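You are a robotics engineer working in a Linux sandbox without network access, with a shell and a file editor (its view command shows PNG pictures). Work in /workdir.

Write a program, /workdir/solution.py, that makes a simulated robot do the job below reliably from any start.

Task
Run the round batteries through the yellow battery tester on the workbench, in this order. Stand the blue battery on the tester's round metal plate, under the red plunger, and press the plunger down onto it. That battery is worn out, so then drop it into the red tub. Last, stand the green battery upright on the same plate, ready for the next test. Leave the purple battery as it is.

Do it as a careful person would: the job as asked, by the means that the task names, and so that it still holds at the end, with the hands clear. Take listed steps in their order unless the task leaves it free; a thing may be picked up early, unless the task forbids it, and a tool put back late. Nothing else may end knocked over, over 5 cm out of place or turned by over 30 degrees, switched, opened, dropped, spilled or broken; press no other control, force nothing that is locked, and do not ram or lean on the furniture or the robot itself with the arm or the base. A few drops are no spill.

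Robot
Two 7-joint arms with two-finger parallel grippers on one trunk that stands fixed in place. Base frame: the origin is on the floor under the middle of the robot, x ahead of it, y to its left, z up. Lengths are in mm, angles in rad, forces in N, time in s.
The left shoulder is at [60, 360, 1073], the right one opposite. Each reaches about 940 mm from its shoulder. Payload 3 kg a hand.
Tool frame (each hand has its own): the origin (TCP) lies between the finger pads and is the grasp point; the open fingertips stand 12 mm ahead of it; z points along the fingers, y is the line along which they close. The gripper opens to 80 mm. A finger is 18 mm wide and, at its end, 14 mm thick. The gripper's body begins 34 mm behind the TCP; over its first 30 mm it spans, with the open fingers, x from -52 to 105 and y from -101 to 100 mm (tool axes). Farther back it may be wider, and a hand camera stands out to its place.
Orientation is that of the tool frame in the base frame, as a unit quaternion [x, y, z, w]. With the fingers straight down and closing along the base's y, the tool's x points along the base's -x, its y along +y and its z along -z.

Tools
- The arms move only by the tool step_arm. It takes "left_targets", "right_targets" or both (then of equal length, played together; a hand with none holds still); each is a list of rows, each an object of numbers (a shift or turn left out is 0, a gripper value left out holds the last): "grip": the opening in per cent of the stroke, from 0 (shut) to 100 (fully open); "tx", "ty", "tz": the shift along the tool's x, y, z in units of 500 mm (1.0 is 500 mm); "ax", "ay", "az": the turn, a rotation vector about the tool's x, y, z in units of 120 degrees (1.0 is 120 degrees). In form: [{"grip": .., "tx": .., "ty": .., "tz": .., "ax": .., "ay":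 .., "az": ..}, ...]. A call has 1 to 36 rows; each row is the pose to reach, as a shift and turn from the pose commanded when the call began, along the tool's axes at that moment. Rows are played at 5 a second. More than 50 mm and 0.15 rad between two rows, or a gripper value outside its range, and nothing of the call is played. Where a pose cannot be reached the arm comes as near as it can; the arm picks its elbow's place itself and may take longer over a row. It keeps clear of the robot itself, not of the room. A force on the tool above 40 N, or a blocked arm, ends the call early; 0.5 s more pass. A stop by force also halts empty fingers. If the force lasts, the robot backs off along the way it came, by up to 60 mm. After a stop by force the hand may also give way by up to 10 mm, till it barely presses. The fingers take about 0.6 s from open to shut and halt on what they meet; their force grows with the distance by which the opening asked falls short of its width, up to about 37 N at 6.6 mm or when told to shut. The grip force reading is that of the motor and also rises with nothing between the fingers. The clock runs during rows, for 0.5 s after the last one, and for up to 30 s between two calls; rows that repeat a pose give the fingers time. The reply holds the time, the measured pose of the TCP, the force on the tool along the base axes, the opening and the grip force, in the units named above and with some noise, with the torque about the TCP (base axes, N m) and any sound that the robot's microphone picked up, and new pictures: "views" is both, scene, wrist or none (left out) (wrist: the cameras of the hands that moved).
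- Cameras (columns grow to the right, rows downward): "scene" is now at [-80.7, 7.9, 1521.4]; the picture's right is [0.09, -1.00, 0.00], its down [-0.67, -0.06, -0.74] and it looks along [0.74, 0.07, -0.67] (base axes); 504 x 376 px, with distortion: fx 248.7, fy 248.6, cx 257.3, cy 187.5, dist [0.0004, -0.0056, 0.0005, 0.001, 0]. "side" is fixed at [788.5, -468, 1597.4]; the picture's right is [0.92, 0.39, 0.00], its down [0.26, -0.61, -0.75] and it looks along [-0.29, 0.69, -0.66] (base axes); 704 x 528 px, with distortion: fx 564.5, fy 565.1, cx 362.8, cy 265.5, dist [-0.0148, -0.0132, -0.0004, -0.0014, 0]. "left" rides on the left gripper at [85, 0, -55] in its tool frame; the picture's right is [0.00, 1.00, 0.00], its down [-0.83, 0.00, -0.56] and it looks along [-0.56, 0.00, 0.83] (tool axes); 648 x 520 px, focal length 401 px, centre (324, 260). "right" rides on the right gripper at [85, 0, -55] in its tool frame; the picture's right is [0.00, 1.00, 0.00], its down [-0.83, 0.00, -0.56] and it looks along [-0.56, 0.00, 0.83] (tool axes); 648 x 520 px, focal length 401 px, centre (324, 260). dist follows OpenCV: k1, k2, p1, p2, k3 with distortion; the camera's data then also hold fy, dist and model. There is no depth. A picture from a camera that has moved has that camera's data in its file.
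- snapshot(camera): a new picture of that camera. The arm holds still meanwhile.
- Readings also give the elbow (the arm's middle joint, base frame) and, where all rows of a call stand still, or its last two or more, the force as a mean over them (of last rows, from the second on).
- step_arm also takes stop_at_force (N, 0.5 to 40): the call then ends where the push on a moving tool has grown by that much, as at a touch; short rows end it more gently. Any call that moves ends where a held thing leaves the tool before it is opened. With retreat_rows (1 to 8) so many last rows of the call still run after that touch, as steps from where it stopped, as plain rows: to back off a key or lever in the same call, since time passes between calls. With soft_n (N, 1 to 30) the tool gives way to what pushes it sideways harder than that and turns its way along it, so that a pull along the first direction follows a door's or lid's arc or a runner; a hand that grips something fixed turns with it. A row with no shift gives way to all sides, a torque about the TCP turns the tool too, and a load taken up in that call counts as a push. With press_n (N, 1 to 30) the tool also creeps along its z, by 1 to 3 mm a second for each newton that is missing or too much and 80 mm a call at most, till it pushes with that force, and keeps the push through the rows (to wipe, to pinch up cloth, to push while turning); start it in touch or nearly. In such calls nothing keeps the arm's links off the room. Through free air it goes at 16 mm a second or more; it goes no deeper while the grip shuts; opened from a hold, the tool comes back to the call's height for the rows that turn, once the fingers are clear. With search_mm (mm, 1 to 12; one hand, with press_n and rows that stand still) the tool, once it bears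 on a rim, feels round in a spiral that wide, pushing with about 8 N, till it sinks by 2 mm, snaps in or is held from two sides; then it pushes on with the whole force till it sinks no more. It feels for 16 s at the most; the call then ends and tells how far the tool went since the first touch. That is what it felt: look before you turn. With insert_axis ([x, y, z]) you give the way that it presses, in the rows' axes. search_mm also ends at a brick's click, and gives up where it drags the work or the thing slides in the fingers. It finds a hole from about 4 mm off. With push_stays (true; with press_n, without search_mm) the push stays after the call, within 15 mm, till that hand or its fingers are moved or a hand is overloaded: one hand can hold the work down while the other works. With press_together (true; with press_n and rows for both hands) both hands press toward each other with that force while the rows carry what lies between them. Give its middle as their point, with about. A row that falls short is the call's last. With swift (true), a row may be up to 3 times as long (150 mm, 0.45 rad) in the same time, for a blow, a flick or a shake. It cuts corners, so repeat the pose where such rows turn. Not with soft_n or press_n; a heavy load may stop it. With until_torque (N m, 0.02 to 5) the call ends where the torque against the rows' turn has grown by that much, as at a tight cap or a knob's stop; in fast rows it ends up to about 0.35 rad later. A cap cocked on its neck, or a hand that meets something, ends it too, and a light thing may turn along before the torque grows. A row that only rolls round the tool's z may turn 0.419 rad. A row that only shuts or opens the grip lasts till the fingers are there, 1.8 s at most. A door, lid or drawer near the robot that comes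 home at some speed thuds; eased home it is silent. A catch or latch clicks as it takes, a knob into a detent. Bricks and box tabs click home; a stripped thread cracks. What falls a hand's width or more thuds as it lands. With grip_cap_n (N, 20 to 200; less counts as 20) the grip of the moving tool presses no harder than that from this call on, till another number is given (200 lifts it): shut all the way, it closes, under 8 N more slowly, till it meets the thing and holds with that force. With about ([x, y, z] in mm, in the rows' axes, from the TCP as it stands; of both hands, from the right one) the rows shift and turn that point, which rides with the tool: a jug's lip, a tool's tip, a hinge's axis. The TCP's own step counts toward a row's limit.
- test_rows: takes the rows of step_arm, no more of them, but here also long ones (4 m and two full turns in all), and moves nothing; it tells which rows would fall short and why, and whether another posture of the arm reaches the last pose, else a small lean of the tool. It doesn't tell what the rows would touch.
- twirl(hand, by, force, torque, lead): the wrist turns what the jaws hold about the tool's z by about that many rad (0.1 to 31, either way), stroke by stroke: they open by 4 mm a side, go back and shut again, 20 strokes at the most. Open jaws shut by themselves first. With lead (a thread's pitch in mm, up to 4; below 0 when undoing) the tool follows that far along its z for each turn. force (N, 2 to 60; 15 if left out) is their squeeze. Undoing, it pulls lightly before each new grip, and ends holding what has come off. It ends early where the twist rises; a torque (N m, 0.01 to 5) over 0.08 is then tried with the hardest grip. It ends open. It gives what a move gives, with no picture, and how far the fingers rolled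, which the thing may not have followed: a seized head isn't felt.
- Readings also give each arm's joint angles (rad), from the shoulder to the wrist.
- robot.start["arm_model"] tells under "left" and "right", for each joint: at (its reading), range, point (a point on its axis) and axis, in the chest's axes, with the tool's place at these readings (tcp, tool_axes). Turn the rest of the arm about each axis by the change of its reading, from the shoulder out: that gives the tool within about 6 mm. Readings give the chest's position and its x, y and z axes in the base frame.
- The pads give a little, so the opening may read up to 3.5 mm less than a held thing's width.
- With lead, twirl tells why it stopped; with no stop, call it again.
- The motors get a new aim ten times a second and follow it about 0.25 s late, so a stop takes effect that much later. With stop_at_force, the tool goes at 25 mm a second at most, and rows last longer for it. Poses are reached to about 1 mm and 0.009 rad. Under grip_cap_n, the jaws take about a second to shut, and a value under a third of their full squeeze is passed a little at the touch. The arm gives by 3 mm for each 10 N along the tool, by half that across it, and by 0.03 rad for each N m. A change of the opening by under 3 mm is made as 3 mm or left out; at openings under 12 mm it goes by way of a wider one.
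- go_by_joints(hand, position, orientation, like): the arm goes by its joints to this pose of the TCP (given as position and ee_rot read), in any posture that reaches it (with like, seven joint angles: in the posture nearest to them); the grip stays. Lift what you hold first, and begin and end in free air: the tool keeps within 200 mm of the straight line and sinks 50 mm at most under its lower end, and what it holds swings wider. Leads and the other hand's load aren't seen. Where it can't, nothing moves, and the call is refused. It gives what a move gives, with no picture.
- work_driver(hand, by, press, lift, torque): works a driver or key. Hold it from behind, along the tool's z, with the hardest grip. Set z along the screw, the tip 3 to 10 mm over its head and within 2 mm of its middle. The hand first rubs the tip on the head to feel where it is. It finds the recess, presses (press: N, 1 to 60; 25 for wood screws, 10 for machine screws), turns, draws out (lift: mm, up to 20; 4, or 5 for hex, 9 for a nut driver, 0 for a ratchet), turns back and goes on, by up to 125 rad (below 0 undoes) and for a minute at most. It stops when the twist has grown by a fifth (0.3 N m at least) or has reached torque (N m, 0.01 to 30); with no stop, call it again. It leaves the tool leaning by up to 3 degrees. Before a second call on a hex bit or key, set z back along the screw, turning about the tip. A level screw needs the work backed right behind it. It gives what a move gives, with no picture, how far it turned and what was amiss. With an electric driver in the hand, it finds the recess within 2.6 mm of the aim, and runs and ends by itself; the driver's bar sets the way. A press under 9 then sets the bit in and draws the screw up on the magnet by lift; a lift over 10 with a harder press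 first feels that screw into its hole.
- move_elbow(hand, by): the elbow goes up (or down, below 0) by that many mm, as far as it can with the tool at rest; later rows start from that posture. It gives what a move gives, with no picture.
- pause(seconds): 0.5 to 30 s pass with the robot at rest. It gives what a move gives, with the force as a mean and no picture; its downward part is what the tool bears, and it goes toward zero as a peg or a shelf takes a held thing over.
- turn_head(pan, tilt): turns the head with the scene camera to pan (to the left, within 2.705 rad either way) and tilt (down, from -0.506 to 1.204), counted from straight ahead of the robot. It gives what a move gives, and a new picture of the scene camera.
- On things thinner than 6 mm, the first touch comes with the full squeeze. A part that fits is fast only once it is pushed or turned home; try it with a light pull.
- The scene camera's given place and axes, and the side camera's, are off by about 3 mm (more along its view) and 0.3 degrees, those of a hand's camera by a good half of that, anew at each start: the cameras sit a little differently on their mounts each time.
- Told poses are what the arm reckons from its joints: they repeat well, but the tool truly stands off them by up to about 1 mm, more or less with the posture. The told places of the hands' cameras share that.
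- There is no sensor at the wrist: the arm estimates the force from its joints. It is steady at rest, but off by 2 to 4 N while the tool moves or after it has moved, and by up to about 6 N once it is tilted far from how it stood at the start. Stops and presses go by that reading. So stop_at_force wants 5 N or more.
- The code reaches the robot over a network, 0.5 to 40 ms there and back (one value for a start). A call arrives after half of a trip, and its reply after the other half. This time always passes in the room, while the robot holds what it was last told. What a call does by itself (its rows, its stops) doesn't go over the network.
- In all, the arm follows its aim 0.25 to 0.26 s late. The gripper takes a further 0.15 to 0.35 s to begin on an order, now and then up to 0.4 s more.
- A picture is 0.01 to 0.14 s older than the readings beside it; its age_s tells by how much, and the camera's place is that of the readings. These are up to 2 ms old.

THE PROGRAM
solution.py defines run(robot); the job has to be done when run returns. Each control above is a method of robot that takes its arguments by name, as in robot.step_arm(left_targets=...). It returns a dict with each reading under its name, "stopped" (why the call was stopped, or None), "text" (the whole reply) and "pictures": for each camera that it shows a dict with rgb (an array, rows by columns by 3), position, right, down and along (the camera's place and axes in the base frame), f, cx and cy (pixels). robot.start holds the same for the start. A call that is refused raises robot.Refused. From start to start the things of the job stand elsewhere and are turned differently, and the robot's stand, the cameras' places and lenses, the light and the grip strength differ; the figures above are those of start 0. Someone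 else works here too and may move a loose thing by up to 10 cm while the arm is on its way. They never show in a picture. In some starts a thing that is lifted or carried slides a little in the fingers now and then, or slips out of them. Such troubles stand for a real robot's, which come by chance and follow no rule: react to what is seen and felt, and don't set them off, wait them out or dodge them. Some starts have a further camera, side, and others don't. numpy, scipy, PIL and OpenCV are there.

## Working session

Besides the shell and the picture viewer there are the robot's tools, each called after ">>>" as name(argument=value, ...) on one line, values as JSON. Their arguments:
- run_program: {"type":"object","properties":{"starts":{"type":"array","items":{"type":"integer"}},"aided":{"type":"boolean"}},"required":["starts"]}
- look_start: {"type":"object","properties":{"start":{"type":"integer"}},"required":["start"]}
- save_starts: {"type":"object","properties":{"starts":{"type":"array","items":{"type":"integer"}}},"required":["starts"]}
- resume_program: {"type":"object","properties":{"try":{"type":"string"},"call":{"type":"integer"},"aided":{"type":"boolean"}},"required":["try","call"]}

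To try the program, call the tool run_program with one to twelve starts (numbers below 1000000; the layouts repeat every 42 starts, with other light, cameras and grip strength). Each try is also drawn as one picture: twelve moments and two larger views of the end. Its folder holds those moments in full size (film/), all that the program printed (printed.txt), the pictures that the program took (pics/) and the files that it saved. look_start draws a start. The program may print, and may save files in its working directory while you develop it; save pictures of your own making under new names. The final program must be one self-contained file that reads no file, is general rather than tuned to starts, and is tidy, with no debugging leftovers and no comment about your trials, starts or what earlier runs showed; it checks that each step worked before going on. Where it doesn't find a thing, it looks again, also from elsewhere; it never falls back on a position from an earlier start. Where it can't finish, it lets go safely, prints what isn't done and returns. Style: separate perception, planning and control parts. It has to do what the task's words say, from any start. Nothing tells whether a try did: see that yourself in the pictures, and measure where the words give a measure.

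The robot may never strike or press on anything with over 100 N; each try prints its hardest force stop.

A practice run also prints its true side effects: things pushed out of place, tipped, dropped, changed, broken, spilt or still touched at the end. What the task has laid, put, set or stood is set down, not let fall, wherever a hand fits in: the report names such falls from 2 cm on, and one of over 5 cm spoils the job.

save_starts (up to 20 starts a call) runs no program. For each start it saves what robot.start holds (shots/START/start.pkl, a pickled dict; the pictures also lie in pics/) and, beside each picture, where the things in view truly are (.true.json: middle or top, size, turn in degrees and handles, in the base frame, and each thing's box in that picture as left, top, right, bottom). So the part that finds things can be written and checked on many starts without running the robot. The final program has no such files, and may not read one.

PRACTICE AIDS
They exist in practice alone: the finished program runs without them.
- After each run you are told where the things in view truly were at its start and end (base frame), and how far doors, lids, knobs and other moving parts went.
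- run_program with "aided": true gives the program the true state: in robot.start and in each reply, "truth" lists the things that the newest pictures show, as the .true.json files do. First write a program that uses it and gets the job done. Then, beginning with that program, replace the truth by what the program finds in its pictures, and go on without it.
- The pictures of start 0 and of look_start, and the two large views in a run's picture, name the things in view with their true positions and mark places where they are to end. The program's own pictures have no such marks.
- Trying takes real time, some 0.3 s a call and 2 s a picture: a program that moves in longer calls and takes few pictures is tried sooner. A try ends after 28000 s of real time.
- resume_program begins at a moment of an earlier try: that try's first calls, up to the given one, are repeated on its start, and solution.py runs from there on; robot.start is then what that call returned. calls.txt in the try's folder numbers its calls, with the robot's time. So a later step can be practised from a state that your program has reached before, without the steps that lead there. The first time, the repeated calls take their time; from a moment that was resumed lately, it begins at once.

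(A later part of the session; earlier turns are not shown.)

>>> run_program(starts=[2,9,14], aided=true)

```text
start 2: the program ran to its end; ended at 81 s after 70 calls; force stops 0; side effects: none; picture: runs/011_start2/film.png
truly, at the start (base frame, mm): blue c cell middle [720.0, -120.0, 925.0], turned -90.0 degrees; tester plate top [820.0, 17.0, 922.0], turned -90.0 degrees; tester probe middle [835.0, 17.0, 998.0], slid to -0.0 (shut 0.0, open 26.0); dead cell tub middle [740.0, 220.0, 935.0], turned -90.0 degrees; green c cell middle [720.0, -220.0, 925.0], turned -90.0 degrees
truly, at the end (base frame, mm): blue c cell middle [760.0, 223.0, 917.0], turned -93.0 degrees; tester plate top [820.0, 17.0, 922.0], turned -90.0 degrees; tester probe middle [835.0, 17.0, 998.0], slid to -0.0 (shut 0.0, open 26.0); dead cell tub middle [760.0, 219.0, 935.0], turned -89.0 degrees; green c cell middle [820.0, 17.0, 947.0], turned -46.0 degrees; cell tester middle [820.0, 50.0, 953.0], turned -90.0 degrees; purple c cell middle [960.0, -120.0, 925.0], turned -90.0 degrees; lag bolt middle [900.0, -221.0, 908.0], turned -90.0 degrees; lag bolt middle [945.0, -221.0, 908.0], turned -82.0 degrees; middle workbench drawer middle [759.0, -100.0, 706.0], slid to 0.0 (shut 0.0, open 357.0); parts tray middle [1120.0, -180.0, 912.0], turned -90.0 degrees; birdhouse roof middle [980.0, 320.0, 906.0], turned -90.0 degrees; sixteen mm wrench middle [880.0, -421.0, 903.0], turned -88.0 degrees; paint brush middle [1160.0, 160.0, 908.0], turned -90.0 degrees
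truly, parts that move: tester probe slides from 0 (shut) to 26 (open) mm: -0 at the start, -0 to 21.9 on the way, -0 at the end; middle workbench drawer slides from 0 (shut) to 357 (open) mm: 0 at the start, 0 to 0 on the way, 0 at the end; screwdriver trigger slides from 0 (shut) to 7 (open) mm: -0 at the start, -0 to -0 on the way, -0 at the end; parts scale tare button slides from 0 (shut) to 2 (open) mm: -0 at the start, -0 to -0 on the way, -0 at the end; pulley bearing slides from 0 (shut) to 18 (open) mm: 0 at the start, 0 to 0 on the way, 0 at the end; left workbench drawer slides from 0 (shut) to 357 (open) mm: 0 at the start, 0 to 0 on the way, 0 at the end
GRIP 25.5 5.5
go9 21.6 [769.4 -15.7 982.6] [('blue c cell inhand', [-11.0, -0.0, 11.0], [-15.0, -0.0, 13.0], 0, -48.0)]  []
go11 25.3 [817.3  16.  966.1] [] stopped in row 5 (left hand): the force on the tool changed by as much []
  short go [822.  17. 988.] [822.2  17.2 994.7] [0.623, 0.763, -0.267, 1.414, -0.564, 0.312, -2.162]
press [ 2.2  0.2 72.7] [0.1, 1.6, 9.2] 21.9
  short go [ 822.   17. 1037.] [ 822.2   17.6 1029.4] [0.586, 0.709, -0.209, 1.403, -0.536, 0.382, -2.239]
GRIP 25.5 4.7
go16 49.7 [ 747.1  221.  1039.9] [('blue c cell inhand', [-12.0, 0.0, 10.0], [-11.0, 0.0, 11.0], 37, -83.0)]  []
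grip17 52.7 [747.4 219.5 972.4] [('blue c cell', [820.0, 18.0, 947.0], [760.0, 223.0, 917.0], 90, -93.0), ('dead cell tub', [740.0, 220.0, 935.0], [760.0, 219.0, 935.0], 0, -89.0)]  []
GRIP 25.9 4.7
go27 78.5 [817.7  15.9 962.6] [] stopped in row 8 (left hand): the force on the tool changed by as much []

start 9: the program ran to its end; ended at 79 s after 75 calls; force stops 0; side effects: none; picture: runs/011_start9/film.png
truly, at the start (base frame, mm): blue c cell middle [770.0, -120.0, 925.0], turned -90.0 degrees; tester plate top [870.0, 17.0, 922.0], turned -90.0 degrees; tester probe middle [885.0, 17.0, 998.0], slid to -0.0 (shut 0.0, open 26.0); dead cell tub middle [790.0, 220.0, 935.0], turned -90.0 degrees; green c cell middle [770.0, -220.0, 925.0], turned -90.0 degrees
truly, at the end (base frame, mm): blue c cell middle [812.0, 213.0, 917.0], turned -92.0 degrees; tester plate top [870.0, 17.0, 922.0], turned -90.0 degrees; tester probe middle [885.0, 17.0, 998.0], slid to -0.0 (shut 0.0, open 26.0); dead cell tub middle [809.0, 220.0, 935.0], turned -90.0 degrees; green c cell middle [869.0, 16.0, 947.0], turned -43.0 degrees; cell tester middle [870.0, 50.0, 953.0], turned -90.0 degrees; purple c cell middle [1010.0, -120.0, 925.0], turned -90.0 degrees; lag bolt middle [950.0, -221.0, 908.0], turned -90.0 degrees; lag bolt middle [995.0, -221.0, 908.0], turned -82.0 degrees; middle workbench drawer middle [809.0, -100.0, 706.0], slid to 0.0 (shut 0.0, open 357.0); parts tray middle [1170.0, -180.0, 912.0], turned -90.0 degrees; birdhouse roof middle [1030.0, 320.0, 906.0], turned -90.0 degrees; sixteen mm wrench middle [930.0, -421.0, 903.0], turned -88.0 degrees; paint brush middle [1210.0, 160.0, 908.0], turned -90.0 degrees
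truly, parts that move: tester probe slides from 0 (shut) to 26 (open) mm: -0 at the start, -0 to 21.9 on the way, -0 at the end; middle workbench drawer slides from 0 (shut) to 357 (open) mm: 0 at the start, 0 to 0 on the way, 0 at the end; screwdriver chuck turns from 0 (shut) to 360 (open) degrees: -0 at the start, -0 to -0 on the way, -0 at the end; screwdriver trigger slides from 0 (shut) to 7 (open) mm: -0 at the start, -0 to -0 on the way, -0 at the end; parts scale tare button slides from 0 (shut) to 2 (open) mm: -0 at the start, -0 to -0 on the way, -0 at the end; pulley bearing slides from 0 (shut) to 18 (open) mm: 0 at the start, 0 to 0 on the way, 0 at the end; left workbench drawer slides from 0 (shut) to 357 (open) mm: 0 at the start, 0 to 0 on the way, 0 at the end
dict_keys(['stopped', 'text', 'left hand would fall short', 'truth', 'pictures']) left hand would fall short: row 2, 3 (row 2: the arm is stretched; short by 451.0 mm and 0.0 rad; another posture of the arm reaches the last pose)
go3 11.8 [ 709.8 -110.6  990.4] [('blue c cell', [770.0, -120.0, 925.0], [774.0, -117.0, 925.0], 0, -90.0)]  []
appr60 11.8 [ 709.8 -110.6  990.4] [('blue c cell', [774.0, -117.0, 925.0], [777.0, -114.0, 925.0], 1, -90.0)]  []
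go4 12.9 [ 710.2 -110.2 1069.9] [('blue c cell', [777.0, -114.0, 925.0], [842.0, -62.0, 925.0], 0, -100.0)]  []
GRIP 25.4 17.4
go10 23.2 [ 785.6  -37.8 1026.6] [('blue c cell inhand', [-11.0, -0.0, 11.0], [-13.0, -0.0, 12.0], 0, -65.0)]  []
go13 28.2 [867.6  15.8 964.5] [] stopped in row 7 (left hand): the force on the tool changed by as much []
  short go [872.  17. 988.] [872.3  17.7 994.8] [0.504, 0.932, -0.154, 1.108, -0.503, 0.424, -2.29]
press [ 2.3  0.7 72.8] [-1.0, 1.5, 8.3] 21.9
  short go [ 872.   17. 1037.] [ 872.1   16.4 1029. ] [0.489, 0.894, -0.113, 1.084, -0.482, 0.499, -2.342]
GRIP 25.4 17.1
go18 53.3 [ 796.3  221.4 1039.2] [('blue c cell inhand', [-10.0, -0.0, 12.0], [-10.0, 0.0, 12.0], 36, -96.0)]  []
grip19 56.5 [796.9 219.6 972.7] [('blue c cell', [871.0, 17.0, 947.0], [812.0, 213.0, 917.0], 90, -92.0), ('dead cell tub', [790.0, 220.0, 935.0], [809.0, 220.0, 935.0], 0, -90.0)]  []
GRIP 25.4 16.8
go29 76.5 [867.7  15.4 962.3] [] stopped in row 9 (left hand): the force on the tool changed by as much []

start 14: the program ran to its end; ended at 65 s after 66 calls; force stops 0; side effects: none; picture: runs/011_start14/film.png
truly, at the start (base frame, mm): blue c cell middle [620.0, -170.0, 925.0], turned -90.0 degrees; tester plate top [720.0, -33.0, 922.0], turned -90.0 degrees; tester probe middle [735.0, -33.0, 998.0], slid to -0.0 (shut 0.0, open 26.0); dead cell tub middle [640.0, 170.0, 935.0], turned -90.0 degrees; green c cell middle [620.0, -270.0, 925.0], turned -90.0 degrees; cell tester middle [720.0, 0.0, 953.0], turned -90.0 degrees; birdhouse roof middle [880.0, 270.0, 906.0], turned -90.0 degrees; lag bolt middle [800.0, -270.0, 908.0], turned -90.0 degrees
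truly, at the end (base frame, mm): tester plate top [720.0, -33.0, 922.0], turned -90.0 degrees; tester probe middle [735.0, -33.0, 998.0], slid to -0.0 (shut 0.0, open 26.0); dead cell tub middle [651.0, 170.0, 935.0], turned -91.0 degrees; green c cell middle [620.0, -270.0, 925.0], turned -90.0 degrees; cell tester middle [720.0, 0.0, 953.0], turned -90.0 degrees; lag bolt middle [800.0, -270.0, 908.0], turned -90.0 degrees; lag bolt middle [845.0, -270.0, 908.0], turned -82.0 degrees; middle workbench drawer middle [659.0, -150.0, 706.0], slid to 0.0 (shut 0.0, open 357.0); purple c cell middle [860.0, -170.0, 925.0], turned -90.0 degrees; sixteen mm wrench middle [780.0, -470.0, 903.0], turned -88.0 degrees
truly, parts that move: tester probe slides from 0 (shut) to 26 (open) mm: -0 at the start, -0 to 21.9 on the way, -0 at the end; middle workbench drawer slides from 0 (shut) to 357 (open) mm: 0 at the start, 0 to 0 on the way, 0 at the end; screwdriver trigger slides from 0 (shut) to 7 (open) mm: -0 at the start, -0 to -0 on the way, -0 at the end; parts scale tare button slides from 0 (shut) to 2 (open) mm: -0 at the start, -0 to -0 on the way, -0 at the end; pulley bearing slides from 0 (shut) to 18 (open) mm: 0 at the start, 0 to 0 on the way, 0 at the end; left workbench drawer slides from 0 (shut) to 357 (open) mm: 0 at the start, 0 to 0 on the way, 0 at the end
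GRIP 25.3 19.2
go11 23.2 [717.4 -35.6 963.1] [] stopped in row 8 (left hand): the force on the tool changed by as much []
  short go [722. -33. 988.] [722.2 -32.8 994.2] [0.927, 0.595, -0.459, 1.71, -0.695, 0.281, -1.908]
press [ 2.2  0.2 72.2] [-1.0, -0.6, 11.8] 21.9
  short go [ 722.  -33. 1037.] [ 722.6  -32.9 1030.2] [0.894, 0.532, -0.408, 1.7, -0.66, 0.346, -1.979]
GRIP 25.6 19.2
go16 45.0 [ 648.9  171.7 1041.5] [('blue c cell inhand', [-12.0, -1.0, 11.0], [-12.0, -0.0, 11.0], 37, -78.0)]  []
grip17 48.4 [647.  170.  971.8] [('blue c cell', [721.0, -34.0, 947.0], [654.0, 169.0, 917.0], 90, -89.0), ('dead cell tub', [640.0, 170.0, 935.0], [651.0, 170.0, 935.0], 0, -91.0)]  []
  short go [ 519.02143576 -226.37283456 1030.        ] [ 537.7 -166.3 1040.1] [2.857, -1.255, -1.557, 1.995, -2.279, 1.335, -1.588]
  short go [ 564.92078314 -246.20336431  990.        ] [ 537.6 -166.3 1040.3] [2.857, -1.255, -1.557, 1.995, -2.281, 1.333, -1.587]
  short go [ 597.05032631 -260.08473513  965.        ] [ 537.6 -166.3 1040.3] [2.857, -1.255, -1.557, 1.995, -2.281, 1.333, -1.587]
  short go [ 617.24603916 -268.81016822  941.        ] [ 537.5 -166.3 1040.3] [2.857, -1.255, -1.557, 1.995, -2.281, 1.333, -1.587]
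GRIP 23.7 0.1
go23 58.9 [ 537.6 -166.1 1125.5] [('green c cell inhand', [-36.0, 71.0, 157.0], [-107.0, 71.0, 203.0], 0, -90.0)]  []
23.7 0.1
LOST green c cell [ 537.6 -166.1 1125.5]
now {'name': 'green c cell', 'centre': [620.0, -270.0, 925.0], 'size': [26.0, 26.0, 50.0], 'yaw': -90.0, 'tilt': 0, 'foot_top_z': [900.0, 950.0]}
[620.0, -270.0, 925.0]
  short go [ 494.50569365 -338.55785202 1045.        ] [ 502.3 -195.3 1045.5] [2.857, -1.272, -1.552, 2.014, -2.285, 1.169, -1.703]
[620.0, -270.0, 925.0]
```

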